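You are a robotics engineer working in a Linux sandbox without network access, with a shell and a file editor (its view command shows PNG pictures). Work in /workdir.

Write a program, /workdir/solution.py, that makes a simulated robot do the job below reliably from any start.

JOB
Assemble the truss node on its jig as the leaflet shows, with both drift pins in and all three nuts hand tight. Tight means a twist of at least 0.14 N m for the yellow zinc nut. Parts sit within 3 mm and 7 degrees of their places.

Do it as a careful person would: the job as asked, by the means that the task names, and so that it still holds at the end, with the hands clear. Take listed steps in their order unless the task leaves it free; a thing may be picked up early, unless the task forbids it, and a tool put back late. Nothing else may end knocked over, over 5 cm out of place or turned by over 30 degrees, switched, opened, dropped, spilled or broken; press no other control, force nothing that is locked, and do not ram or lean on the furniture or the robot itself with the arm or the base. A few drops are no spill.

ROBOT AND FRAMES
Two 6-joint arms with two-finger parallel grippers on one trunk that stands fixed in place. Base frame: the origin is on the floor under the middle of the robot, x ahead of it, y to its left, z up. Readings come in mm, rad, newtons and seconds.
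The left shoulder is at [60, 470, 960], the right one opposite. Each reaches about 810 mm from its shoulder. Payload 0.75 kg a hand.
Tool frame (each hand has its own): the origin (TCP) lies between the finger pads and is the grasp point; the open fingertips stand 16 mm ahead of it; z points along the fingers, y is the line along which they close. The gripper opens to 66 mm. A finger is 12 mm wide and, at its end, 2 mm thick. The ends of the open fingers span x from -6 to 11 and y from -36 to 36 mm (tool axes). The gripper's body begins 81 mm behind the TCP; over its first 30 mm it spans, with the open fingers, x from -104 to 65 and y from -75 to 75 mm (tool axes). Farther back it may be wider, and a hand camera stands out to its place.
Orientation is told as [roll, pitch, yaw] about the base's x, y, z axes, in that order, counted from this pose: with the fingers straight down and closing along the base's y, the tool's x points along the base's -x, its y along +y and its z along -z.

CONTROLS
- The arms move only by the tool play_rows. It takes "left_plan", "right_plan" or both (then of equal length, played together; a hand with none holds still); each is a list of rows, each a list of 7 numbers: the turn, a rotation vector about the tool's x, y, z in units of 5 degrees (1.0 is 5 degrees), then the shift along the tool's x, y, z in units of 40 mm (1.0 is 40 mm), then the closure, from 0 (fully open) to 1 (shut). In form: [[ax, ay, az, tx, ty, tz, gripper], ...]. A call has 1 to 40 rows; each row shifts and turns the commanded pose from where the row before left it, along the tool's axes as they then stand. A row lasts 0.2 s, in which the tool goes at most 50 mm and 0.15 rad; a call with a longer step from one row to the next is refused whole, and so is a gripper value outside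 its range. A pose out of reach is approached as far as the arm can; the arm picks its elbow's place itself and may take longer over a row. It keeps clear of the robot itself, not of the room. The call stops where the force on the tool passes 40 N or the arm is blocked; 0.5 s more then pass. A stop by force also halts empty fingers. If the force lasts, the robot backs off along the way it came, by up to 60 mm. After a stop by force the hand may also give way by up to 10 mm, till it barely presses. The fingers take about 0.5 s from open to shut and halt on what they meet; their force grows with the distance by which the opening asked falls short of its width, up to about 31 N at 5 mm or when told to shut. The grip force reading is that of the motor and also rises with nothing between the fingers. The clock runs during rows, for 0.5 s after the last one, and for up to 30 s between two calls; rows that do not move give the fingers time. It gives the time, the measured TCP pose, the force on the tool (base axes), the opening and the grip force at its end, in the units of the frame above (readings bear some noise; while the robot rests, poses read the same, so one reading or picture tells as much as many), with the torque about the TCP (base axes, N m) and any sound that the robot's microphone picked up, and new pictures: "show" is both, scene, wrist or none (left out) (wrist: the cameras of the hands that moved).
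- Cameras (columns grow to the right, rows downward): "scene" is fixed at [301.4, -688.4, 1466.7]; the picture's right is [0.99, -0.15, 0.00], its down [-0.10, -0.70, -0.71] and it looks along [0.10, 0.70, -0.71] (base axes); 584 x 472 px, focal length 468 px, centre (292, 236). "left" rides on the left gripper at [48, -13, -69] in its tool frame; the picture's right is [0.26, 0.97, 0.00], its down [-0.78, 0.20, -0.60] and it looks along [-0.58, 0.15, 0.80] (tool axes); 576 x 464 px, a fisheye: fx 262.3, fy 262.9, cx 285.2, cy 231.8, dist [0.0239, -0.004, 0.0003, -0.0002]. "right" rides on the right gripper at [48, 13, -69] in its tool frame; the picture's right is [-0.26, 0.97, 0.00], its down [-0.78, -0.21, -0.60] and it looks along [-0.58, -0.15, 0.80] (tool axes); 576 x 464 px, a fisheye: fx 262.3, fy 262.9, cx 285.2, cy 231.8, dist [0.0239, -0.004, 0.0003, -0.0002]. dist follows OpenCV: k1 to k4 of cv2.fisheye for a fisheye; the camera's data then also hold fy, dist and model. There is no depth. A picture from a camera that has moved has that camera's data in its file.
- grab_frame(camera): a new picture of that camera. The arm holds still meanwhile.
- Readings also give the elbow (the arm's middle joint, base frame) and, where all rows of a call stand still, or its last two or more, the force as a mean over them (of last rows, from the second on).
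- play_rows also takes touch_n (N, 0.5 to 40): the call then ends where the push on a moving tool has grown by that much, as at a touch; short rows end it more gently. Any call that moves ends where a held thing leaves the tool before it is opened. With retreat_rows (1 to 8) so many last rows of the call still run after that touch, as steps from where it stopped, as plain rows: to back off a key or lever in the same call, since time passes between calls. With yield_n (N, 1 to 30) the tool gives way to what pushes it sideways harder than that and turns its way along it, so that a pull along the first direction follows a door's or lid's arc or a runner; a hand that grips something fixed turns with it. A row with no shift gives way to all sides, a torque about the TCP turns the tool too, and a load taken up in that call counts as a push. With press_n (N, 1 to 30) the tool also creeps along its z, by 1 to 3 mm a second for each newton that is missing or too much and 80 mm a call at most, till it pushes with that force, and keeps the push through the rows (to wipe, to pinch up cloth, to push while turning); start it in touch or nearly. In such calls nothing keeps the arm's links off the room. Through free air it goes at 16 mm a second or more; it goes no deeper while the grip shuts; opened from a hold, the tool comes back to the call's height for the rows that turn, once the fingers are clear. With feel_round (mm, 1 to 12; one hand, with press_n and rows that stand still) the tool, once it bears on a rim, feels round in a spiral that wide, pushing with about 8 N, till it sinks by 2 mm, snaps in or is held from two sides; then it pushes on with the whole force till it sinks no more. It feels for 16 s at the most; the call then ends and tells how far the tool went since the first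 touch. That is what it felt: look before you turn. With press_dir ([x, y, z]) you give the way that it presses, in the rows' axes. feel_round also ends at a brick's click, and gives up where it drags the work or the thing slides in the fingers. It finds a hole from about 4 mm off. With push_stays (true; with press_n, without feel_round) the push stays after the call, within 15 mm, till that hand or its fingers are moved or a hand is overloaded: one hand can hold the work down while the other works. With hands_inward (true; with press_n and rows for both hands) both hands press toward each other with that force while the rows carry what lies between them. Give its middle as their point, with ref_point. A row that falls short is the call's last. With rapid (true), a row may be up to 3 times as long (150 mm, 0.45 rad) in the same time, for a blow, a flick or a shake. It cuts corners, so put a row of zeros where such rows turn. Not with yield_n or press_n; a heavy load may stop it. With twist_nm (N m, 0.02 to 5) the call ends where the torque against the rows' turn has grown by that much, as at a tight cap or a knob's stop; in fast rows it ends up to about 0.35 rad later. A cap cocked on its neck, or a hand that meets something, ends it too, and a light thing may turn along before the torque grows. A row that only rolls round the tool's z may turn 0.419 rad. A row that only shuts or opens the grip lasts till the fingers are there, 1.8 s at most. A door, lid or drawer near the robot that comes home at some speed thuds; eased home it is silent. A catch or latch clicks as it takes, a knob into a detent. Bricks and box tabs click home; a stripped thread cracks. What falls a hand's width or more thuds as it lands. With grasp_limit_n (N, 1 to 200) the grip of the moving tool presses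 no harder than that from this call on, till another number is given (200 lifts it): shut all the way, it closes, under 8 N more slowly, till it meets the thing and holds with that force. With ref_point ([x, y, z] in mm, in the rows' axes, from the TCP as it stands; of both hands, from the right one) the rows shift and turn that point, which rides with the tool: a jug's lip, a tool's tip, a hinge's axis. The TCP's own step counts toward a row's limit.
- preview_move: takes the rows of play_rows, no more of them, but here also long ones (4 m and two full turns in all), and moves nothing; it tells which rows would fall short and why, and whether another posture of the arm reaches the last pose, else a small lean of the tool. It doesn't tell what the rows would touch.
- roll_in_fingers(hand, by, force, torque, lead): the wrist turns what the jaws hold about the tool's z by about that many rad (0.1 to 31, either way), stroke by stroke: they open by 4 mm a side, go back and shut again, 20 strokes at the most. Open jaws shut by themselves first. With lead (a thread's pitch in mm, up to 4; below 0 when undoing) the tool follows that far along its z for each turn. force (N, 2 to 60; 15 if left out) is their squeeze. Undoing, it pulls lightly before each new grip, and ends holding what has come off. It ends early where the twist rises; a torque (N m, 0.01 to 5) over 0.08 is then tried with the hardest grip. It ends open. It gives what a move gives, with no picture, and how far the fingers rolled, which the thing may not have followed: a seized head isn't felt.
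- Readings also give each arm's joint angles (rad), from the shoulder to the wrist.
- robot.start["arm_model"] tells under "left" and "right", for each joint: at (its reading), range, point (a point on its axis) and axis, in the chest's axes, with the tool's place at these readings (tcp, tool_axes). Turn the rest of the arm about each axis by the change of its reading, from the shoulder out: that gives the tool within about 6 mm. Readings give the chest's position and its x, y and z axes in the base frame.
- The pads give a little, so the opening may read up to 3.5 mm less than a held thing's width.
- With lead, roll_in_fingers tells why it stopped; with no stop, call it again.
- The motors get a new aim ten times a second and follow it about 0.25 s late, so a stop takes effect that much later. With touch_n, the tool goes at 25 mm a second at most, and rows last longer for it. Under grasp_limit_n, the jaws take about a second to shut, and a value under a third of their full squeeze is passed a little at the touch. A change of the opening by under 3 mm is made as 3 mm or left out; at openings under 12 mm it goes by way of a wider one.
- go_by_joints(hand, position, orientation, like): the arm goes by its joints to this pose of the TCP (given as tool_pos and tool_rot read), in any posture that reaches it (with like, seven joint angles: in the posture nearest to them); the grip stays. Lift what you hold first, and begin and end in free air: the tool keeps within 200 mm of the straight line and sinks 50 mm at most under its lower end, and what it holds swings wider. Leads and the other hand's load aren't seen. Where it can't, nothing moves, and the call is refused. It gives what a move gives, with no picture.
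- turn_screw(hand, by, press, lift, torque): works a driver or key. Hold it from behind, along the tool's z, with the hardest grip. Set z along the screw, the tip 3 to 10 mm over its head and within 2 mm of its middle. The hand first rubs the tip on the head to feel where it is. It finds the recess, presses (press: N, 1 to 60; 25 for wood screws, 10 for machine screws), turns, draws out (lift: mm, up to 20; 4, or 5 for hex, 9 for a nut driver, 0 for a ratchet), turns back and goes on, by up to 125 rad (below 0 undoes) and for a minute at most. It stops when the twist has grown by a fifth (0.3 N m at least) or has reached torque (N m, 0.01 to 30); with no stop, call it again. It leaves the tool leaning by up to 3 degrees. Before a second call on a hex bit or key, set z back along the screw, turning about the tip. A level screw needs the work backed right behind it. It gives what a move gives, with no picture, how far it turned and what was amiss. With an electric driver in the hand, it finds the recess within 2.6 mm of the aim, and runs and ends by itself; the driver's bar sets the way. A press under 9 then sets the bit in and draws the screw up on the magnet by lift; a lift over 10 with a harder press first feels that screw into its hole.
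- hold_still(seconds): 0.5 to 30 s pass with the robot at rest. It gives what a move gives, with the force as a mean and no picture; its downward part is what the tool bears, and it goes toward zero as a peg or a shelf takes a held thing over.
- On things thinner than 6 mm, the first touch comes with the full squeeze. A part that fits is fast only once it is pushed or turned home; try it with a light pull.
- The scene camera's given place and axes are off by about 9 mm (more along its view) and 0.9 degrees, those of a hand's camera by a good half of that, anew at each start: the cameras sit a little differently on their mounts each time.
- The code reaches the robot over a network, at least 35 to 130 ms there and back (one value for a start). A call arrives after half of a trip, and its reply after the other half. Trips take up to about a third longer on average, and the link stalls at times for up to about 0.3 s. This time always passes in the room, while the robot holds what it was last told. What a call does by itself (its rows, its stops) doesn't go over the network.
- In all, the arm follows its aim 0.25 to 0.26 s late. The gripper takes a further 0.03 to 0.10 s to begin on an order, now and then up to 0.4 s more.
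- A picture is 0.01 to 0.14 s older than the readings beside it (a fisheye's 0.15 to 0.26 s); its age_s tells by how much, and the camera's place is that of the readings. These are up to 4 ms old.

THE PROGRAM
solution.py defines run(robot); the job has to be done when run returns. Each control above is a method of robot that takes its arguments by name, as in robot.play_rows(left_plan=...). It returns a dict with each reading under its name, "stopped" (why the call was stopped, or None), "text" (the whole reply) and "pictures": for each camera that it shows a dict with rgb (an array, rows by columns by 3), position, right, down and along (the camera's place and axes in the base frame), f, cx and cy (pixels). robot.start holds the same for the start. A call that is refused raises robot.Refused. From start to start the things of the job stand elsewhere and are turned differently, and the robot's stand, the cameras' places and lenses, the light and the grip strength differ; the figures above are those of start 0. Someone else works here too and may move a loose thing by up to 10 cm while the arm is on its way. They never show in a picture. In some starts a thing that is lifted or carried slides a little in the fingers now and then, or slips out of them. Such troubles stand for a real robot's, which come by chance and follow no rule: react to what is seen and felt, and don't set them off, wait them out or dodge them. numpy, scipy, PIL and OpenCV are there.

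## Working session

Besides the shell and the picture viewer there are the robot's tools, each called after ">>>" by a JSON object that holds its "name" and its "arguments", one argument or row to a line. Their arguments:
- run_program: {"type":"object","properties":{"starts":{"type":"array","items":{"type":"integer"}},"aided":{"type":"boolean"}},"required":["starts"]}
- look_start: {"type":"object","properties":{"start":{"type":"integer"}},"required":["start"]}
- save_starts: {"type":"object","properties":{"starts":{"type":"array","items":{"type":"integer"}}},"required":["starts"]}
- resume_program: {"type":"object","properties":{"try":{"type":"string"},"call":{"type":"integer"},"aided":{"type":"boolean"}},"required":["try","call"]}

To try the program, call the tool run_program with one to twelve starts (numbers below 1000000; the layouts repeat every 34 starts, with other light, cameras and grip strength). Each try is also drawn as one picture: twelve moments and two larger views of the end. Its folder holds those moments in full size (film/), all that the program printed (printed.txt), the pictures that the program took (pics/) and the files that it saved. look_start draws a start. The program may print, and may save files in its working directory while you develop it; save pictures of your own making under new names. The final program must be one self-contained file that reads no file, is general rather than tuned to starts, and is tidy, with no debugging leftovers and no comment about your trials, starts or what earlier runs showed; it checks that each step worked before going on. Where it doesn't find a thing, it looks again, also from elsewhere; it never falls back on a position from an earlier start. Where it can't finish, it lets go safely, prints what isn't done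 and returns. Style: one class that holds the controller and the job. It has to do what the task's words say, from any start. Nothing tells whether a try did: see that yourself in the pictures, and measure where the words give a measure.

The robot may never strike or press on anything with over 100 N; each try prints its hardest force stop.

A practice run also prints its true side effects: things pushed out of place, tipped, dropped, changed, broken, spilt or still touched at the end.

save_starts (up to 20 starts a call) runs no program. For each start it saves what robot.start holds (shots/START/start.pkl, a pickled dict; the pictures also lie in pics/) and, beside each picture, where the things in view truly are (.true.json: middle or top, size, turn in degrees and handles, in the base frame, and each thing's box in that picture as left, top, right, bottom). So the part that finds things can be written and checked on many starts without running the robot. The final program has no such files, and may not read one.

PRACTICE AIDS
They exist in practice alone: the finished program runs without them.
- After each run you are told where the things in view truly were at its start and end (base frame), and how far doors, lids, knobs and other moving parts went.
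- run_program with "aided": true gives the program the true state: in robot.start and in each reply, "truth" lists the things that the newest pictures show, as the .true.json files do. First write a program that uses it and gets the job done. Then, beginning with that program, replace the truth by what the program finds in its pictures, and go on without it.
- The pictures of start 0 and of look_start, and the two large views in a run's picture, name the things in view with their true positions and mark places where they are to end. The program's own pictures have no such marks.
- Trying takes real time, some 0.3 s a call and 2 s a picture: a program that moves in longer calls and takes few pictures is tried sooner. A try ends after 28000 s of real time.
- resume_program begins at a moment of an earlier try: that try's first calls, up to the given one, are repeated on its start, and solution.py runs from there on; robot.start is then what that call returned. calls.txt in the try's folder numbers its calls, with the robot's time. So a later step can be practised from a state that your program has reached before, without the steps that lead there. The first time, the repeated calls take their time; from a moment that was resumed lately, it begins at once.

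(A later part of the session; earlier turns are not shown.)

```bash
cd /workdir && sed -n 1,520p job.py
```

```text
from things import *


# ---------------------------------------------------------------- the job

class TrussJob:
    """Both arms, what is known of the bench, and the steps of the leaflet."""

    SURVEY = [(320, 110, 960, -20), (490, 110, 960, -30), (570, 370, 960, 0), (380, 390, 960, 0)]
    PARKING = (330, 450, 950, 0)
    HOVER = 45.0  # how far above its grip the hand looks at a part
    GAP = 5.0  # between a part and each finger, before the grip
    ASIDE = [(0, 0), (0, 0), (1.2, 0), (-1.2, 0), (0, 1.2), (0, -1.2)]  # where the tries at a stud or socket aim
    TIGHT = 0.2  # N m: the 0.14 that is asked for, and a margin for the wrist's friction

    def __init__(self, robot):
        self.robot, self.random = robot, np.random.default_rng(0)
        self.arms = [self.make_arm('left', 1, 0), self.make_arm('right', -1, 12)]
        self.jig, self.leaflet, self.furniture, self.parts, self.last_seen = None, None, [], [], None
        # The covariance of what is calibrated: for each arm its joints' offsets and its camera's mount, then the jig.
        self.doubt = block_diag(*[np.eye(6) * (2 * DEGREE) ** 2, spread(5, 0.6)] * 2, spread((15, 15, 0.3), (0.03, 0.03, 3)))
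        self.take_readings(robot.start)

    # ------------------------------------------------------------ moving

    @staticmethod
    def make_arm(name, side, first):
        return Record(name=name, side=side, shoulder=np.array([60.0, 470 * side, 960]), offsets=np.zeros(6),
                      slot=slice(first, first + 6), camera_slot=slice(first + 6, first + 12), camera=None,
                      gains=np.ones(3, np.float32), aim=None, drift=np.zeros(6), stickiness=np.ones(6),
                      opening=WIDEST, held=None, load=0.0,
                      parked=True)

    def take_readings(self, reply):
        for arm in self.arms:
            arm.joints, arm.width = read_joints(arm, reply), reply[arm.name + '_width']
            arm.twist = -forward(arm, arm.joints)[:3, 2] @ reply[arm.name + '_ft_torque']

    def tool(self, arm):
        return forward(arm, arm.joints + arm.offsets)

    def solve(self, arm, tools):
        """The joint readings at which the tool truly has these poses."""
        return backward(arm, tools) - arm.offsets

    def lead(self, arm, joints):
        """How far the aims must lead these joint angles, friction aside."""
        return arm.drift + sag(arm, joints)

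    def play(self, arm, aims, opening, **stops):
        """Sends the motors through these aims, one to a row unless the step is too long for one."""
        way = [arm.aim]
        for aim in aims:
            step = to_twist(inverse(forward(arm, way[-1])) @ forward(arm, aim))
            lift = np.interp(shoulder_load(arm, aim, arm.load), (12, 13.5, SHOULDER_LIMIT), (0.11, 0.035, 0.012))
            count = max(length(step[:3]) / 46, length(step[3:]) / 0.14, (way[-1] - aim)[1] / lift)
            way += list(np.linspace(way[-1], aim, 2 + int(count))[1:])
        for first in range(0, len(way) - 1, 40):
            batch = np.array(way[first:first + 41])
            tools = forward(arm, batch)
            steps = to_twist(inverse(tools[:-1]) @ tools[1:])
            rows = np.c_[steps[:, 3:] / (5 * DEGREE), steps[:, :3] / 40, np.full(len(steps), 1 - opening / WIDEST)]
            reply = self.robot.play_rows(**{arm.name + '_plan': rows.tolist()}, **stops)
            self.take_readings(reply)
            arm.aim, arm.opening = batch[-1], opening
            if reply['stopped']:
                self.set_aim(arm, arm.joints + self.lead(arm, arm.joints) - arm.drift)
                raise RuntimeError(f"the {arm.name} arm was stopped: {reply['stopped']}")

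    def set_aim(self, arm, aim):
        """Rows only add to the commanded pose, so small errors gather in it; this sets it outright."""
        tool = forward(arm, aim)
        angles = Rotation.from_matrix((tool @ DOWN)[:3, :3]).as_euler('xyz')
        self.take_readings(self.robot.go_by_joints(hand=arm.name, position=place_of(tool).tolist(),
                                                   orientation=angles.tolist(), like=np.insert(aim, 2, 0).tolist()))
        arm.aim, arm.drift = aim, np.zeros(6)

    def follow(self, arm, way, pace=28.0, opening=None, free=True, **stops):
        """Goes through these joint angles at so many mm a row, with the aims leading by sag and friction."""
        way = np.vstack([arm.joints, np.clip(way, JOINTS_LOW - 0.08, JOINTS_HIGH + 0.02)])
        tools = forward(arm, way)
        steps = to_twist(inverse(tools[:-1]) @ tools[1:])
        angles = np.maximum(length(steps[:, 3:]), np.abs(np.diff(way, axis=0)).max(1))
        legs = np.maximum(length(steps[:, :3]) / pace, angles / min(0.125, pace / 100))
        along = np.r_[0, np.cumsum(legs + 1e-6)]
        speeds = np.r_[0.3, 0.7, np.ones(int(along[-1])), 0.6, 0.25][-2 - int(2 * along[-1]):]
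        joints = np.array([np.interp(np.cumsum(speeds) / speeds.sum() * along[-1], along, column)
                           for column in way.T]).T
        lean_in = np.clip((arm.aim - arm.joints - self.lead(arm, arm.joints)) / friction(arm, arm.joints), -1, 1)
        aims, turning, run = [], arm.joints, np.zeros(6)
        for row, lead, band in zip(joints, self.lead(arm, joints), friction(arm, joints)):
            moves = (np.abs(row - turning) > 0.001) | ((row - turning) * run > 0)
            run = np.where(moves, np.where((row - turning) * run > 0, run, 0) + row - turning, run)
            lean_in, turning = np.where(moves, np.sign(run), lean_in), np.where(moves, row, turning)
            aims.append(turning + lead + band * lean_in)
        self.play(arm, aims + aims[-1:], arm.opening if opening is None else opening, **stops)
        self.loosen(arm, 0.0003 + 0.002 * min(np.abs(way[-1] - way[0]).sum(), 1) if self.jig else 0)
        if free:
            lag, band = arm.aim - arm.joints - self.lead(arm, arm.joints), friction(arm, arm.joints)
            sliding = np.abs(run) > 0.004
            error = np.clip(lag - np.where(sliding, band * lean_in, np.clip(lag, -band, band)), -0.02, 0.02)
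            arm.drift = arm.drift + 0.5 * error
            arm.stickiness = np.clip(arm.stickiness + 0.2 * sliding * lean_in * error / np.maximum(band, 0.01), 0.6, 1.5)

    def go(self, arm, tool, pace=15.0, opening=None, free=True):
        """Takes the tool straight to this pose."""
        start, shares = self.tool(arm), np.linspace(0, 1, 7)[1:, None]
        self.follow(arm, self.solve(arm, start @ from_twist(shares * to_twist(inverse(start) @ tool))), pace, opening, free)

    def miss(self, arm, tool, point):
        """How far this point would be from its place, if it rode with the tool to where the tool now is."""
        return carry(self.tool(arm) @ inverse(tool), [point])[0] - point

    def settle(self, arm, tool, point, within, pace=15.0, opening=None):
        """Goes to a pose, and again, while friction leaves the point further off than so many mm along x, y and z."""
        for _ in range(4):
            if length(self.miss(arm, tool, point) / within) > 1:
                self.go(arm, tool, pace, opening)

    def travel(self, arm, tool, opening=None):
        """Goes to a pose over everything on the table, no higher than it must."""
        for other in self.arms:
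            if other is not arm and not other.parked:
                self.park(other)
        if shoulder_load(arm, arm.joints, arm.load) > SHOULDER_LIMIT:
            self.draw_in(arm)
        self.set_aim(arm, arm.aim - arm.drift)
        ends, hulls = np.array([self.tool(arm), tool]), self.obstacles() if self.jig else []
        points = hand_points(max(arm.opening, arm.width, opening or 0))
        if arm.held:
            points = np.vstack([points, carry(arm.held.frame, arm.held.kind.points)])
        for rise in (0, 20, 45, 75, 110, 150):
            raised = shift(z=np.maximum(ends[:, 2, 3].min() + rise - ends[:, 2, 3], 0)) @ ends
            way = np.linspace(*self.solve(arm, raised), 30)
            swept = carry(forward(arm, way + arm.offsets), points)
            room = np.minimum(nearness(swept, hulls, 25), swept[..., 2] - TABLE).min(1)
            if (room > np.minimum(np.linspace(10, 80, 30), np.linspace(80, 10, 30)).clip(0, 20)).all():
                break
        arm.parked = False
        self.follow(arm, [*way, self.solve(arm, tool)], 28 if arm.held else 35, opening)

    def lift(self, arm, height):
        """Raises the tool; by the elbow alone where the shoulder can't."""
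        if shoulder_load(arm, arm.joints, arm.load) < SHOULDER_LIMIT:
            self.go(arm, shift(z=height) @ self.tool(arm), 12)
        else:
            self.follow(arm, arm.joints - (0, 0, height / 350, 0, 0, 0), 12)

    def draw_in(self, arm):
        """Relieves the shoulder: the elbow lifts the load, the wrist folds it inward, and then the arm comes back."""
        raised = np.r_[arm.joints[:2], max(arm.joints[2] - 0.4, JOINTS_LOW[2] + 0.05), arm.joints[3:]]
        tool, outward = forward(arm, raised), rot_z(-arm.side * raised[0])
        along = (inverse(outward) @ tool)[:3, 2]
        wrist = shift(*place_of(tool) - HAND * tool[:3, 2]) @ outward
        folded = backward(arm, wrist @ rot_y(np.arctan2(along[0], -along[2]) + 0.25) @ inverse(wrist) @ tool)
        self.follow(arm, [raised, np.r_[raised[:3], folded[3:]]], 20)
        self.follow(arm, arm.joints + (0, -0.3, 0.5, 0, -0.4, 0), 20)

    @staticmethod
    def stand(arm, x, y, z, yaw):
        """An upright pose of the tool, given for the left arm and mirrored for the right."""
        return shift(x, y * arm.side, z) @ rot_z(yaw * arm.side * DEGREE) @ DOWN

    def park(self, arm):
        self.travel(arm, self.stand(arm, *self.PARKING))
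        arm.parked = True

    def set_fingers(self, arm, opening):
        self.play(arm, [arm.aim] * 2, opening)

    def set_load(self, arm, load):
        self.loosen(arm, 0.015 * abs(load - arm.load))
        arm.load = load

    # ------------------------------------------------------------ calibrating

    def loosen(self, arm, angle):
        """Allows for the joints' offsets changing with posture and load."""
        self.doubt[arm.slot, arm.slot] += np.eye(6) * angle ** 2

    def snap(self, arm):
        view = make_view(self.robot.grab_frame(camera=arm.name)['pictures'][arm.name], arm.gains)
        if arm.camera is None:
            arm.camera = inverse(self.tool(arm)) @ view.frame
        view.arm, view.joints, view.width = arm, arm.joints, arm.width
        return self.place_view(view)

    def place_view(self, view):
        """Puts the view where the latest calibration has it."""
        arm = view.arm
        view.frame = forward(arm, view.joints + arm.offsets) @ arm.camera
        view.fingers = moved_hulls(fingers(view.width).hulls, inverse(arm.camera))
        return view

    def obstacles(self, *ignored):
        """The hulls of the jig, the stands, the leaflet and the parts that lie somewhere, in the base frame."""
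        bodies = [self.jig] + self.furniture + [part for part in self.parts if not part.arm]
        return [hull for body in bodies if not any(body is other for other in ignored)
                for hull in moved_hulls(body.kind.shape.hulls, body.frame)]

    def blockers(self, view, body):
        """What may hide a body in this view, in the camera's frame."""
        hulls, held = view.fingers + moved_hulls(self.obstacles(body), inverse(view.frame)), view.arm.held
        if held and held is not body:
            hulls += moved_hulls(held.kind.shape.hulls, inverse(view.arm.camera) @ held.frame)
        return hulls

    def match(self, view, kind, guess, doubt, blockers):
        """Fits a shape near a guess in the camera's frame; if that goes badly, its paint is searched for first."""
        fit = track(view, kind.shape, guess, doubt, blockers)
        if fit.share < 0.65:
            start, _ = climb(evidence, [view], kind, view.frame @ guess, doubt, self.random)
            other = track(view, kind.shape, guess, doubt, blockers, start=inverse(view.frame) @ start)
            fit = other if other.count > fit.count else fit
        return fit

    def calibrate(self, view, kind, guess, slope, blockers, least):
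        """Learns offsets, mounts and the jig's pose from a fit of the fingers or the jig, if enough edges match."""
        back = adjoint(inverse(guess))
        slope[:, view.arm.camera_slot] = -back
        expected = slope @ self.doubt @ slope.T + back @ spread(0.15, 0.07) @ back.T
        fit = self.match(view, kind, guess, expected, blockers)
        if fit.share < 0.4 or fit.count < least:
            return False
        change, self.doubt = absorb(self.doubt, slope, expected, guess, fit)
        for arm in self.arms:
            arm.offsets = arm.offsets + change[arm.slot]
            arm.camera = arm.camera @ from_twist(change[arm.camera_slot])
        if self.jig:
            nudge = from_twist(to_twist(self.jig.frame @ from_twist(change[-6:]) @ inverse(self.jig.frame)))
            for body in [self.jig] + self.furniture + [part for part in self.parts if not part.arm]:
                body.frame = nudge @ body.frame
        self.place_view(view)
        return True

    def calibrate_on_fingers(self, view):
        hand = Record(shape=fingers(view.width), probe=finger_probe(view.width))
        bare = Record(**{**vars(view), 'fingers': [], 'open': None})
        return self.calibrate(bare, hand, inverse(view.arm.camera), np.zeros((6, len(self.doubt))), [], 90)

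    def calibrate_on_jig(self, view, least=60):
        arm, guess = view.arm, inverse(self.place_view(view).frame) @ self.jig.frame
        slope = np.eye(len(self.doubt))[-6:]
        slope[:, arm.slot] = -adjoint(inverse(arm.camera @ guess)) @ tool_jacobian(arm, view.joints + arm.offsets)
        return self.calibrate(view, JIG, guess, slope, self.blockers(view, self.jig), least)

    def find_upright(self, kind, views, low, high):
        """The best pose on the table, within these bounds of x, y and yaw, and its evidence."""
        x, y, yaw = self.random.uniform(low, high, (3000, 3)).T
        poses = shift(x, y, TABLE) @ rot_z(yaw)
        start = poses[evidence(views, kind, poses).argmax()]
        return climb(evidence, views, kind, start, spread((15, 20, 0.01), (0.01, 0.01, 4)), self.random)

    def find_jig(self, views):
        """Finds the cameras' mounts from the fingers, then the jig, and from that the joints' offsets."""
        for view in views:
            self.calibrate_on_fingers(view)
        frame, score = self.find_upright(JIG, [self.place_view(view) for view in views], (250, -250, -0.4),
                                         (500, 250, 0.4))
        if score < 1:
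            return False
        self.jig = Record(kind=JIG, frame=frame)
        views = sorted(views, key=lambda view: -evidence([view], JIG, frame[None])[0])
        for arm in self.arms:
            self.balance(arm, [view for view in views if view.arm is arm])
        missed = [view for view in views if not self.calibrate_on_jig(view, 200)]
        missed = [view for view in missed if not self.calibrate_on_jig(view)]
        return all(sum(view.arm is arm for view in views) > sum(view.arm is arm for view in missed)
                   for arm in self.arms)

    def balance(self, arm, views):
        """Sets the camera's colour gains so that the jig's two paints look as they should."""
        logs = []
        for paint in (BLUE, RED):
            points = carry(self.jig.frame, JIG.probe.points[(JIG.probe.paint == paint) & (JIG.probe.weight > 0)])
            colours = np.vstack([colours_at(view, points, paint) for view in views])
            if len(colours) < 10:
                return
            logs.append(np.median(np.log(colours + 4), 0))
        gains = np.exp(JIG_COLOUR - np.mean(logs, 0)).astype(np.float32)
        arm.gains = arm.gains * gains
        for view in views:
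            view.rgb, view.paints = view.rgb * gains, None

    # ------------------------------------------------------------ finding the parts

    def see(self, view, part, noise=0.15):
        """Fits a part to a view whose own place is good to so many mm, and takes the result if it is sound."""
        guess = inverse(view.arm.camera if part.arm else view.frame) @ part.frame
        back = adjoint(inverse(guess))
        expected = part.doubt + back @ spread(noise, noise / 5) @ back.T
        fit = self.match(view, part.kind, guess, expected, self.blockers(view, part.source or part))
        if fit.share > 0.35 and fit.count > 8:
            change, part.doubt = absorb(part.doubt, np.eye(6), expected, guess, fit)
            part.frame = part.frame @ from_twist(change)
        return fit

    def examine(self, kind, frame, views, mm, noise, source=None):
        """The best fit to the views of a part that lies near this pose: flat or upright, unless it plainly leans."""
        weights = np.array([evidence([view], kind, frame[None])[0] for view in views])
        views = [views[i] for i in np.argsort(-weights)[:3] if weights[i] > 0.25 * weights.max()] or views[:1]
        starts = [(frame @ variant, 1.0) for variant in kind.variants]
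        if kind is TUBE:
            clear, doubt = self.without_alike(views, kind, source), spread((3 * mm, 1.5 * mm, 1.5 * mm), (12, 5, 5))
            starts = [climb(overlap, clear, kind, start, doubt, self.random, 9, 64) for start, _ in starts]
            starts = [(start, 1.0) for start, _ in sorted(starts, key=lambda pair: -pair[1])[:3]]
        elif lean(frame) < 25 * DEGREE or kind is NUT:
            starts += [(levelled(frame) @ variant, 1.5) for variant in kind.variants]
        trials = []
        for start, bonus in starts:
            tilt = 0.3 if bonus > 1 else 10
            trial = Record(kind=kind, frame=start, doubt=spread(mm, (tilt, tilt, 10)), arm=None, source=source,
                           step=None, fast=False)
            fits = [self.see(view, trial, noise) for view in views]
            trial.count = sum(fit.count for fit in fits)
            trial.share = trial.count / max(sum(fit.seen for fit in fits), 12)
            if kind is TUBE:
                bonus -= 0.7 * paint_share(views, carry(trial.frame, ring(circle(3, 8, (*kind.holes, 0)), 2)), RED)
            trials.append((trial.count * trial.share ** 2 * bonus, trial))
        return max(trials, key=lambda pair: pair[0])[1]

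    def without_alike(self, views, kind, *ignored):
        """Copies of the views in which known things of this kind's paint don't count."""
        alike = [hull for hull in self.obstacles(*ignored)
                 if hull.paint == kind.paint or (hull.paint, kind.paint) == (YELLOW, ZINC)]
        return [without(view, alike) for view in views]

    def candidates(self, kind, views):
        """Poses where the views show the paint and outline of this kind, the likeliest first."""
        obstacles, views, poses, doubts, found = self.obstacles(), self.without_alike(views, kind), [], [], []
        for stance, low, high in kind.stances:
            count, rise = (20 if kind.half.max() < 20 else 100), np.abs(stance[2, :3]) @ kind.half / 2
            spots = np.vstack([painted_spots(view, kind.paint, TABLE + low, TABLE + high + rise, kind.area, count,
                                             self.random) for view in views])
            spots = spots[(np.abs(spots[:, :2] - (500, 0)) < (370, 700)).all(1) & (distance(spots, obstacles) > -3)]
            spots[:, 2] = np.minimum(spots[:, 2], TABLE + high)
            if kind is NUT:
                spots = spots[self.gaps(spots - (0, 0, 2 * rise), self.leaflet) < 8]
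            poses += list(shift(*spots.T) @ rot_z(self.random.uniform(0, 2 * np.pi, len(spots))) @ stance)
            doubts += [spread(np.minimum(2 + kind.half / 8, (high - low) / 2), 2 if high - low < 5 else 8)] * len(spots)
        poses = np.reshape(poses, (-1, 4, 4))
        scores = evidence(views, kind, poses)
        while len(found) < 2 * kind.count + 3 and scores.max(initial=0) > 0.15:
            best = scores.argmax()
            found.append(climb(evidence, views, kind, poses[best], doubts[best], self.random, 8, 100))
            scores[distance(carry(inverse(found[-1][0]), place_of(poses)), kind.shape.hulls) < 8] = 0
            scores[length(place_of(poses) - place_of(poses[best])) < 12] = 0
        return sorted(found, key=lambda pair: -pair[1])

    def gaps(self, points, *ignored):
        """How far each point is from the table and from all that stands on it."""
        return np.minimum(distance(points, self.obstacles(*ignored)), points[..., 2] - TABLE)

    def is_free(self, kind, frame):
        """Whether a part could be at this pose: not within another thing, and not one that is known already."""
        inside = self.gaps(carry(frame, kind.probe.points[kind.probe.weight > 0])) < -4
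        others = [length(place_of(part.frame) - place_of(frame)) for part in self.parts
                  if part.kind is kind and not part.arm]
        return inside.mean() < (0.55 if kind is PIN and lean(frame) < 0.3 else 0.25) and min(others, default=99) > 15

    def likelihood(self, part):
        """How likely a part is to lie as it seems to: best on a seat, and hardly in the air."""
        seats = [carry(body.frame, [seat])[0] for body in self.furniture
                 for kind, seat in body.kind.seats if kind is part.kind]
        if any(length(seat - place_of(part.frame)) < 12 for seat in seats):
            return 4.0
        afloat = self.gaps(carry(part.frame, part.kind.points), self.leaflet).min()
        return ramp(afloat, *((13, 4) if part.kind is NUT else (60, 18))) * (0.7 if lean(part.frame) > 0.2 else 1)

    def missing(self, kind):
        return kind.count - sum(part.kind is kind for part in self.parts)

    def find_parts(self, views, kinds):
        """Adds the missing parts of these kinds that the views show."""
        for kind in filter(self.missing, kinds):
            found = []
            for frame, score in self.candidates(kind, views):
                if score > 0.4 and self.is_free(kind, frame):
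                    part = self.examine(kind, frame, views, 4, 1.0)
                    part.score = part.count * score * self.likelihood(part)
                    found.append(part)
            for part in sorted(found, key=lambda part: -part.score):
                if self.missing(kind) and part.share > 0.3 and part.score > 0 and self.is_free(kind, part.frame):
                    self.parts.append(part)
            self.find_stands()

    def find_stands(self):
        """Places each stand so that as many loose parts as possible lie on its seats."""
        for stand in (HOLDER, REST):
            pairs = [(np.array(seat), place_of(part.frame)) for kind, seat in stand.seats
                     for part in self.parts if part.kind is kind and not part.arm]
            known = next((body for body in self.furniture if body.kind is stand), None)
            frames = [known.frame] if known else []
            for (seat_a, at_a), (seat_b, at_b) in combinations(pairs, 2):
                yaw = wrap(np.arctan2(*(at_b - at_a)[1::-1]) - np.arctan2(*(seat_b - seat_a)[1::-1]))
                if abs(yaw) < 70 * DEGREE and length(seat_b - seat_a) > 1:
                    frames.append(shift(*(at_a + at_b)[:2] / 2, TABLE) @ rot_z(yaw) @ shift(*-(seat_a + seat_b)[:2] / 2))
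            counts = [sum(length(carry(frame, [seat])[0] - at) < 7 for seat, at in pairs) for frame in frames]
            if max(counts, default=0) >= 2:
                self.furniture = [body for body in self.furniture if body is not known]
                self.furniture.append(Record(kind=stand, frame=frames[np.argmax(counts)]))

    def look(self, arm):
        view = self.snap(arm)
        self.calibrate_on_jig(view)
        return view

    def look_round(self, arm, aside=(0, 0, 0)):
        views = []
        for x, y, z, yaw in self.SURVEY:
            self.travel(arm, shift(*aside) @ self.stand(arm, x, y, z, yaw), WIDEST)
            views.append(self.look(arm) if self.jig else self.snap(arm))
        return views

    def survey(self):
        for arm in self.arms:
            self.set_aim(arm, self.solve(arm, self.stand(arm, *self.PARKING)))
        views = [view for arm in self.arms for view in self.look_round(arm)]
        if not self.find_jig(views):
            raise RuntimeError("the jig wasn't found")
        views = [self.place_view(view) for view in views]
        frame, score = self.find_upright(LEAFLET, views, (560, -300, -0.5), (850, 300, 0.5))
        if score > 1:
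            self.leaflet = Record(kind=LEAFLET, frame=frame)
            self.furniture.append(self.leaflet)
        self.find_parts(views, KINDS)
        for arm in self.arms[::-1]:
            if any(map(self.missing, KINDS)):
                views += self.look_round(arm, (30, -50 * arm.side, -15))
                self.find_parts([self.place_view(view) for view in views], KINDS)

    def look_near(self, point):
        """Two views of a place from well above it, by the arm that reaches there best."""
        tilts, options = np.arange(0, 60, 10) * DEGREE, []
        for arm in self.arms:
            bearing = np.arctan2(*(point - arm.shoulder)[1::-1])
            tools = (shift(*point) @ rot_z(bearing) @ shift(y=np.array([[-50], [50]])) @ rot_y(-tilts) @ DOWN
                     @ shift(z=-190))
            costs = strain(self.solve(arm, tools)).sum(0) + 4 * tilts ** 2 + 0.5 * arm.parked
            options.append((costs.min(), arm, tools[:, costs.argmin()]))
        cost, arm, tools = min(options, key=lambda option: option[0])
        views = []
        for tool in tools if np.isfinite(cost) else []:
            self.travel(arm, tool, WIDEST)
            views.append(self.look(arm))
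        return views

    def forget(self, part):
        """Drops a part from what is known, keeping only where it last was."""
        self.parts = [other for other in self.parts if other is not part]
        self.last_seen = place_of(self.tool(part.arm) @ part.frame if part.arm else part.frame)
        if part.arm:
            self.set_load(part.arm, 0)
            part.arm.held = None

    def search(self, kind):
        """Looks for a missing part: first where one was lost, then all round, beginning with the arm in use."""
        count, point, self.last_seen = self.missing(kind), self.last_seen, None
        views = self.look_near(np.r_[point[:2], TABLE + 20]) if point is not None else []
        for arm in [None] + sorted(self.arms, key=lambda arm: arm.parked):
            views += self.look_round(arm, self.random.uniform(-25, 25, 3)) if arm else []
            if views:
                self.find_parts([self.place_view(view) for view in views], [kind])
            if self.missing(kind) < count:
                break

    def inspect(self, view, part):
        """Measures a part that lies somewhere in a close view of it."""
        found = self.examine(part.kind, part.frame, [view], 4, 0.15, part)
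        if found.share < 0.45 or found.count < 20:
            self.forget(part)
            raise RuntimeError(f"the {part.kind.name} isn't where it was")
        part.frame, part.doubt = found.frame, found.doubt

    def confirm(self, arm, part, doubt):
        """Looks whether a part is where it was left, and else where it has got to."""
        view, trial = self.look(arm), Record(**{**vars(part), 'doubt': doubt, 'source': part})
        if self.see(view, trial).share > 0.45:
            part.frame = trial.frame
        else:
            self.inspect(view, part)

    # ------------------------------------------------------------ planning

    def reach_costs(self, arm, tools, mass):
        """The cost of the arm's posture, with this mass in the hand, at each pose of the tool and a little above it."""
        costs = np.full(tools.shape[:-2], np.inf)
        near = length(place_of(tools) - HAND * tools[..., :3, 2] - arm.shoulder) < 606
        joints = self.solve(arm, tools[near])
        costs[near] = strain(joints) + 0.3 * np.minimum(strain(self.solve(arm, shift(z=30) @ tools[near])), 20)
        if mass > 0.1:
            costs[near] += 4 * np.maximum(shoulder_load(arm, joints, mass) - SHOULDER_LIMIT + 0.8, 0) ** 2
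        return costs

    def crowding(self, tools, widths, hulls):
        """The cost of what is near the hand as it comes down to each of these grips."""
        def room(points):
            return np.minimum(nearness(points, hulls, 6), points[..., 2] - TABLE).min(-1)

        wide = carry(tools, hand_points(widths + 2 * self.GAP))
        tips = carry(tools, hand_points(widths)[..., hand_points(0)[:, 2] > 10, :])
        touch = np.minimum(room(wide), room(tips))
        side = np.min([room(wide + (0, 0, rise)) for rise in (5, 14, 28)] + [room(tips + (0, 0, 5))], 0)
        costs = 3 * ramp(touch, 0, -1.5) + 4 * ramp(side, 4.5, -0.5) ** 2
        return np.where((touch > -1.5) & (side > -0.5), costs, np.inf)

    def holds(self, arm, kind, frames, grips, hulls=None, turn=0.0, near=None):
        """For each of the frames and each grip: the least cost among the part's twins, and that twin's pose.

        turn: the grip must serve as well with the part turned this far clockwise. near: a tool pose to keep near.
        """
        seats = kind.twins[:, None] @ grips.frames
        rises = np.einsum('fi,tgij->ftgj', frames[:, 2, :3], seats[..., :3, :3])
        frame, twin, grip = able = np.nonzero((rises[..., 2] < -0.3) & (np.abs(rises[..., 1]) < 0.6))
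        tools = frames[frame] @ seats[twin, grip]
        costs = self.reach_costs(arm, tools, kind.mass) + 2 * rises[able][:, 1] ** 2
        if turn:
            costs += self.reach_costs(arm, (frames @ rot_z(-turn))[frame] @ seats[twin, grip], kind.mass)
        if near is not None:
            costs += 2 * length(tools[:, :3, :3] - near[:3, :3]).max(-1)
```

```bash
cd /workdir && sed -n 520,900p job.py
```

```text
            costs += 2 * length(tools[:, :3, :3] - near[:3, :3]).max(-1)
        if hulls is not None:
            within = np.isfinite(costs)
            costs[within] += self.crowding(tools[within], grips.widths[grip[within]], hulls)
        table = np.full(rises.shape[:3], np.inf)
        table[able] = costs
        return table.min(1), frames[:, None] @ kind.twins[table.argmin(1)]

    def free_spots(self, kind, hulls):
        """The spots where a part of this kind has room to be put down, and their costs."""
        spots, costs = make_spots(kind)
        points = carry(self.jig.frame @ spots, kind.points)
        free = nearness(points + (0, 0, 14), hulls, 13).min(1) > 12
        free &= nearness(points, hulls[len(JIG.shape.hulls):], 20).min(1) > 19
        return self.jig.frame @ spots[free], costs[free]

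    def plan(self, part, step, arms, near=None):
        """The cheapest next move of a part by one of these arms: to its step's place, or to a spot for a new grip.

        Without a step the part is only put aside.
        """
        kind, hulls, grips = part.kind, self.obstacles(part), part.kind.grips
        if part.arm:
            grips = Record(frames=inverse(part.frame)[None], widths=np.array([part.width]), costs=np.zeros(1))
        starts = [(np.zeros((1, 1)), part.frame[None, None]) if part.arm
                  else self.holds(arm, kind, part.frame[None], grips, hulls, near=near) for arm in arms]

        def best_move(frames, step, extra):
            moves = []
            for arm, (costs, sources) in zip(arms, starts):
                onward, targets = self.holds(arm, kind, frames, grips, hulls, step.turn if step else 0)
                total = costs + grips.costs + onward + extra
                target, best = np.unravel_index(total.argmin(), total.shape)
                moves.append(Record(arm=arm, cost=total.min(), step=step, tool=sources[0, best] @ grips.frames[best],
                                    width=grips.widths[best], target=inverse(self.jig.frame) @ targets[target, best]))
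            return min(moves, key=lambda move: move.cost)

        def cost_after(spots, hulls=None):
            return np.min([(self.holds(arm, kind, spots, kind.grips, hulls)[0] + costs).min(1)
                           for arm, costs in zip(self.arms, ends)], 0)

        best = best_move(self.jig.frame @ step.frames, step, step.costs) if step else Record(cost=np.inf)
        if best.cost < 3:
            return best
        spots, extras = self.free_spots(kind, hulls)
        extras += 2.5 if step else 2 * ramp(np.abs(spots[:, 1, 3]), 220, 60)
        ends = [kind.grips.costs] * 2
        if step:
            ends = [(self.holds(arm, kind, self.jig.frame @ step.frames, kind.grips, hulls, step.turn)[0]
                     + step.costs).min(0) + kind.grips.costs for arm in self.arms]
        bounds = np.min([(self.holds(arm, kind, spots, grips)[0] + costs + grips.costs).min(1)
                         for arm, (costs, _) in zip(arms, starts)], 0) + cost_after(spots) + extras
        for index in np.argsort(bounds)[:40]:
            if bounds[index] + 0.3 < best.cost:
                move = best_move(spots[[index]], None, cost_after(spots[[index]], hulls)[0] + extras[index])
                best = move if move.cost < best.cost else best
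        return best

    def plan_strokes(self, nut):
        """The arm and the grip that best turn a nut on its stud, the heading where a stroke begins, and its span."""
        headings, hulls, options = turns(72), self.obstacles(nut), []
        tools = shift(*place_of(nut.frame)) @ rot_z(headings)[:, None] @ SPANNER.frames
        for arm in self.arms:
            costs = self.reach_costs(arm, tools, 0) + SPANNER.costs + 0.2 * arm.parked
            within = np.isfinite(costs)
            costs[within] += self.crowding(tools[within], SPANNER.widths[0] + 4, hulls)
            for flats in range(1, 6):
                worst = np.max([np.roll(costs, back, 0) for back in range(12 * flats + 3)], 0) + 3 / flats
                first, grip = np.unravel_index(worst.argmin(), worst.shape)
                options.append(Record(cost=worst.min(), arm=arm, grip=SPANNER.frames[grip], first=headings[first],
                                      span=flats * FLAT))
        return min(options, key=lambda option: option.cost)

    @staticmethod
    def feasible(move, part):
        if not np.isfinite(move.cost):
            raise RuntimeError(f'no way was found to handle the {part.kind.name}')
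        return move

    # ------------------------------------------------------------ handling

    def pick(self, part, step):
        """Looks at a part from just above, grips it and lifts it."""
        move = self.plan(part, step, self.arms)
        if not np.isfinite(move.cost):
            self.forget(part)
        for _ in range(3):
            arm, seen_from = self.feasible(move, part).arm, move.tool
            self.travel(arm, shift(z=self.HOVER) @ move.tool, WIDEST)
            self.inspect(self.look(arm), part)
            move = self.feasible(self.plan(part, step, [arm], seen_from), part)
            change = to_twist(inverse(seen_from) @ move.tool)
            if length(change[:3]) < 15 and length(change[3:]) < 0.6:
                break
        else:
            raise RuntimeError(f"the {part.kind.name} wasn't seen clearly")
        tips = carry(move.tool, [TIP])[0]
        self.go(arm, shift(z=22) @ move.tool, 25)
        self.settle(arm, shift(z=12) @ move.tool, tips, (1.2, 1.2, 3), 10, move.width + 2 * self.GAP)
        self.go(arm, shift(z=-1.0 * (part.kind is WASHER)) @ move.tool, 6, free=False)
        if self.miss(arm, move.tool, tips)[2] > 1.5:
            self.go(arm, shift(z=-1.5) @ move.tool, 4, free=False)
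        frame = inverse(self.tool(arm)) @ part.frame
        self.set_fingers(arm, 0)
        if not self.grips(arm, move.width):
            raise RuntimeError(f'the fingers missed the {part.kind.name}')
        frame[1, 3] = 0
        part.frame, part.doubt, part.width, part.arm, arm.held = frame, spread(2, 4), move.width, arm, part
        self.set_load(arm, part.kind.mass)
        self.lift(arm, 50 if part.kind is PIN else 35)
        self.see_held(arm)

    @staticmethod
    def grips(arm, width):
        return -4.5 < arm.width - width < 3.5

    def see_held(self, arm):
        """Takes a picture to learn where the fingers are over the jig, and how the part, which may slide, sits."""
        part, trials = arm.held, []
        if not self.grips(arm, part.width):
            raise RuntimeError(f"the {part.kind.name} isn't in the {arm.name} hand")
        view, back = self.look(arm), adjoint(inverse(part.frame))
        for slide, bonus in ((1, 1.25), (5, 1)):
            doubt = part.doubt + back @ spread((slide, 0.2, slide), (0.3, 3 * slide, 0.3)) @ back.T
            trial = Record(**{**vars(part), 'doubt': doubt, 'source': part})
            fit = self.see(view, trial, 0.05)
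            trials.append((fit.count * bonus, trial))
            if fit.share > 0.7:
                break
        best = max(trials, key=lambda pair: pair[0])[1]
        part.frame, part.doubt = best.frame, best.doubt

    def tool_for(self, move, rise):
        """The tool's pose with the held part so far over the move's target."""
        return shift(z=rise) @ self.jig.frame @ move.target @ inverse(move.arm.held.frame)

    def place(self, move):
        """Sets the held part down at the move's target, over its stud or into its socket if it has one."""
        arm, part, step = move.arm, move.arm.held, move.step
        entry = step.entry if step else 0
        self.travel(arm, self.tool_for(move, entry + 22))
        self.see_held(arm)
        self.go(arm, self.tool_for(move, entry + 6), 10)
        if step and not any(self.enter(move, aside) for aside in self.ASIDE):
            self.place(self.feasible(self.plan(part, None, [arm]), part))
            raise RuntimeError(f"the {step.name} didn't go on")
        if step and step.turn:
            self.go(arm, self.tool(arm), free=False)
            frame = shift(*place_of(self.jig.frame @ step.frame @ shift(z=THREAD)))
            frame = frame @ rot_z(heading(self.tool(arm) @ part.frame))
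        else:
            self.go(arm, self.tool_for(move, -1.5), 6, free=False)
            self.set_load(arm, 0)
            self.go(arm, self.tool_for(move, -1.5), 6, free=False)
            frame = self.jig.frame @ (step.frame if step else move.target)
        part.frame, part.arm, arm.held = frame, None, None
        self.set_load(arm, 0)
        self.let_go(arm)
        if step and step.shows:
            self.confirm(arm, part, spread(0.7, 1.5))

    def enter(self, move, aside):
        """One try at getting the held part onto its stud, into its socket or into the thread."""
        arm, step = move.arm, move.step
        axis = place_of(self.jig.frame @ step.axis)
        self.see_held(arm)
        self.settle(arm, shift(*aside) @ self.tool_for(move, step.entry + 3), axis, (0.7, 0.7, 2.5), 6)
        pressed = shift(*aside) @ self.tool_for(move, step.entry - (4.5 if step.turn else 8))
        self.go(arm, pressed, 4, free=False)
        if step.turn:
            turned = self.swing(arm, pressed, axis, step.turn, 6, free=False)
            self.go(arm, shift(z=12) @ turned, 4, free=False)
            entered = self.miss(arm, turned, axis)[2] < 8 and self.grips(arm, arm.held.width)
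        else:
            self.see_held(arm)
            entered = self.miss(arm, self.tool_for(move, step.entry), axis)[2] < -4
        if not entered:
            self.go(arm, self.tool_for(move, step.entry + 7), 8)
        return entered

    def let_go(self, arm):
        self.set_fingers(arm, min(arm.width + 2 * self.GAP, WIDEST))
        self.go(arm, shift(z=self.HOVER) @ self.tool(arm), 12)
        self.set_fingers(arm, WIDEST)

    # ------------------------------------------------------------ running a nut down

    def swing(self, arm, tool, axis, angle, pace=15.0, sink=0.0, **options):
        """Takes the tool from this pose clockwise round an upright axis, and gives the pose that it aimed at last."""
        shares = np.linspace(0, 1, 2 + int(abs(angle) / 0.1))
        tools = shift(*axis) @ shift(z=-sink * shares) @ rot_z(-angle * shares) @ shift(*-axis) @ tool
        self.follow(arm, self.solve(arm, tools), pace, **options)
        return tools[-1]

    def tighten(self, nut, step):
        """Runs a nut down stroke by stroke, till the wrist's torque shows it tight."""
        strokes = self.feasible(self.plan_strokes(nut), nut)
        arm, wide, tight, stops = strokes.arm, SPANNER.widths[0] + 14, False, 0
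        height = nut.frame[2, 3] - (self.jig.frame @ step.frame)[2, 3]
        start = (strokes.first - heading(nut.frame) + 0.1) % FLAT - 0.1

        def nut_at(angle):
            return shift(*place_of(self.jig.frame @ step.frame @ shift(z=max(height, 0)))) @ rot_z(strokes.first - angle)

        self.travel(arm, shift(z=20) @ nut_at(start) @ strokes.grip, wide)
        self.look(arm)
        axis = place_of(nut_at(0))
        while height > -2 * PITCH and stops < 6:
            self.settle(arm, nut_at(start) @ strokes.grip, axis, (2.5, 2.5, 1.8), 6)
            self.set_fingers(arm, 0)
            if not self.grips(arm, SPANNER.widths[0]):
                raise RuntimeError(f'the fingers missed the {step.name}')
            span = max(strokes.span - start, 0.3)
            try:
                self.swing(arm, nut_at(start) @ strokes.grip, axis, span, 6 if height < LEAD * (span + 1) else 15,
                           np.clip(height, 0, LEAD * span), free=False, twist_nm=0.15)
                resisted = arm.twist > 0.15
            except RuntimeError:
                resisted, stops = True, stops + 1
            tight = resisted and self.proof_twist(arm, axis) > self.TIGHT
            reached = (strokes.first - heading(self.tool(arm) @ inverse(strokes.grip)) + 0.5) % (2 * np.pi) - 0.5
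            height -= LEAD * max(reached - start, 0.3)
            nut.frame, start = nut_at(reached), (reached + 0.1) % FLAT - 0.1
            if tight:
                break
            self.set_fingers(arm, wide)
            self.set_aim(arm, arm.aim - arm.drift)
            self.swing(arm, nut.frame @ strokes.grip, axis, start - reached)
        self.let_go(arm)
        self.confirm(arm, nut, spread((0.3, 0.3, 2), (0.5, 0.5, 12)))
        nut.fast = tight and self.misfit(nut, step.frame) < 3

    def proof_twist(self, arm, axis):
        """Turns a little further in steps, and gives the torque that the nut bore, in N m."""
        tool, twists = self.tool(arm), []
        for _ in range(4):
            tool = self.swing(arm, tool, axis, 0.05, free=False)
            twists.append(arm.twist)
        self.go(arm, self.tool(arm), free=False)
        return np.mean(sorted(twists)[-2:])

    # ------------------------------------------------------------ the leaflet's steps

    def misfit(self, part, frame):
        """How far a part's ends are from where they would be at this pose on the jig."""
        ends = part.kind.ends
        return length(carry(self.jig.frame @ frame @ part.kind.twins, ends) - carry(part.frame, ends)).max(1).min()

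    def is_placed(self, part, step):
        if part.arm:
            return False
        if step.turn:
            return min(self.misfit(part, shift(z=rise) @ step.frame) for rise in range(0, 13, 2)) < 4.5
        return self.misfit(part, step.frame) < 2.5

    def is_in_the_way(self, part, step):
        """Whether a loose part lies where this step's part is to go, or would be hard to take from there afterwards."""
        future = moved_hulls(step.kind.shape.hulls, self.jig.frame @ step.frame)
        above = carry(shift(z=np.arange(0, 40, 8)) @ part.frame, part.kind.points)
        gap, grips, hulls = nearness(above, future, 60).min(), part.kind.grips, self.obstacles(part)
        if not 4 < gap < 60:
            return gap < 60
        before, after = (min((self.holds(arm, part.kind, part.frame[None], grips, around)[0] + grips.costs).min()
                             for arm in self.arms) for around in (hulls, hulls + future))
        return after > before + 1

    def choose(self, step):
        """The part to move next: the one in the hand, one in the way, or the handiest of the step's kind."""
        loose = [part for part in self.parts if not part.step]
        own = [part for part in loose if part.kind is step.kind]
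        urgent = [part for part in loose if part.arm or part.kind is step.kind and self.is_placed(part, step)]
        urgent = urgent or [part for part in loose if part.kind is not step.kind and self.is_in_the_way(part, step)]
        if urgent or len(own) < 2:
            return next(iter(urgent + own), None)
        goal = place_of(self.jig.frame @ step.frame)
        return min(own, key=lambda part: self.plan(part, step, self.arms).cost + length(place_of(part.frame) - goal) / 500)

    def attempt(self, step):
        """One move toward a step: a search, a part taken to its place or to a spot, or a nut run down."""
        part = self.part_at(step) or self.choose(step)
        if not part:
            self.search(step.kind)
        elif part.step:
            self.tighten(part, step)
        else:
            goal = step if part.kind is step.kind else None
            if not (goal and self.is_placed(part, step)):
                if not part.arm:
                    self.pick(part, goal)
                self.place(self.feasible(self.plan(part, goal, [part.arm]), part))
            if goal and self.is_placed(part, step):
                part.step, part.fast = step.name, not step.turn

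    def part_at(self, step):
        return next((part for part in self.parts if part.step == step.name), None)

    def is_done(self, step):
        return any(part.step == step.name and part.fast for part in self.parts)

    def recover(self):
        """After a mishap: forgets what has left a hand, opens empty fingers, and raises a hand that is low."""
        for arm in self.arms:
            if arm.held and not self.grips(arm, arm.held.width):
                self.forget(arm.held)
            if not arm.held and arm.opening < WIDEST:
                self.set_fingers(arm, min(arm.width + 2 * self.GAP, WIDEST))
            if self.tool(arm)[2, 3] < TABLE + 90:
                self.lift(arm, 35)

    def carefully(self, action, *arguments):
        """Does something; a mishap is reported and recovered from."""
        for move in (lambda: action(*arguments), self.recover, self.recover, self.recover):
            try:
                return move()
            except (RuntimeError, self.robot.Refused) as mishap:
                print(mishap)

    def withdraw(self, arm):
        """Puts down whatever the hand still holds, and parks it."""
        if arm.held:
            self.place(self.feasible(self.plan(arm.held, None, [arm]), arm.held))
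        self.park(arm)

    def run(self):
        steps = make_steps()
        if not self.jig:
            self.survey()
        for step in steps:
            for _ in range(10):
                if not self.is_done(step):
                    self.carefully(self.attempt, step)
            if not self.is_done(step):
                break
        for arm in sorted(self.arms, key=lambda arm: arm.parked):
            self.carefully(self.withdraw, arm)
        left = [step.name for step in steps if not self.is_done(step)]
        print('Not done: ' + ', '.join(left) if left else 'The truss node is assembled.')


def run(robot):
    TrussJob(robot).run()
```

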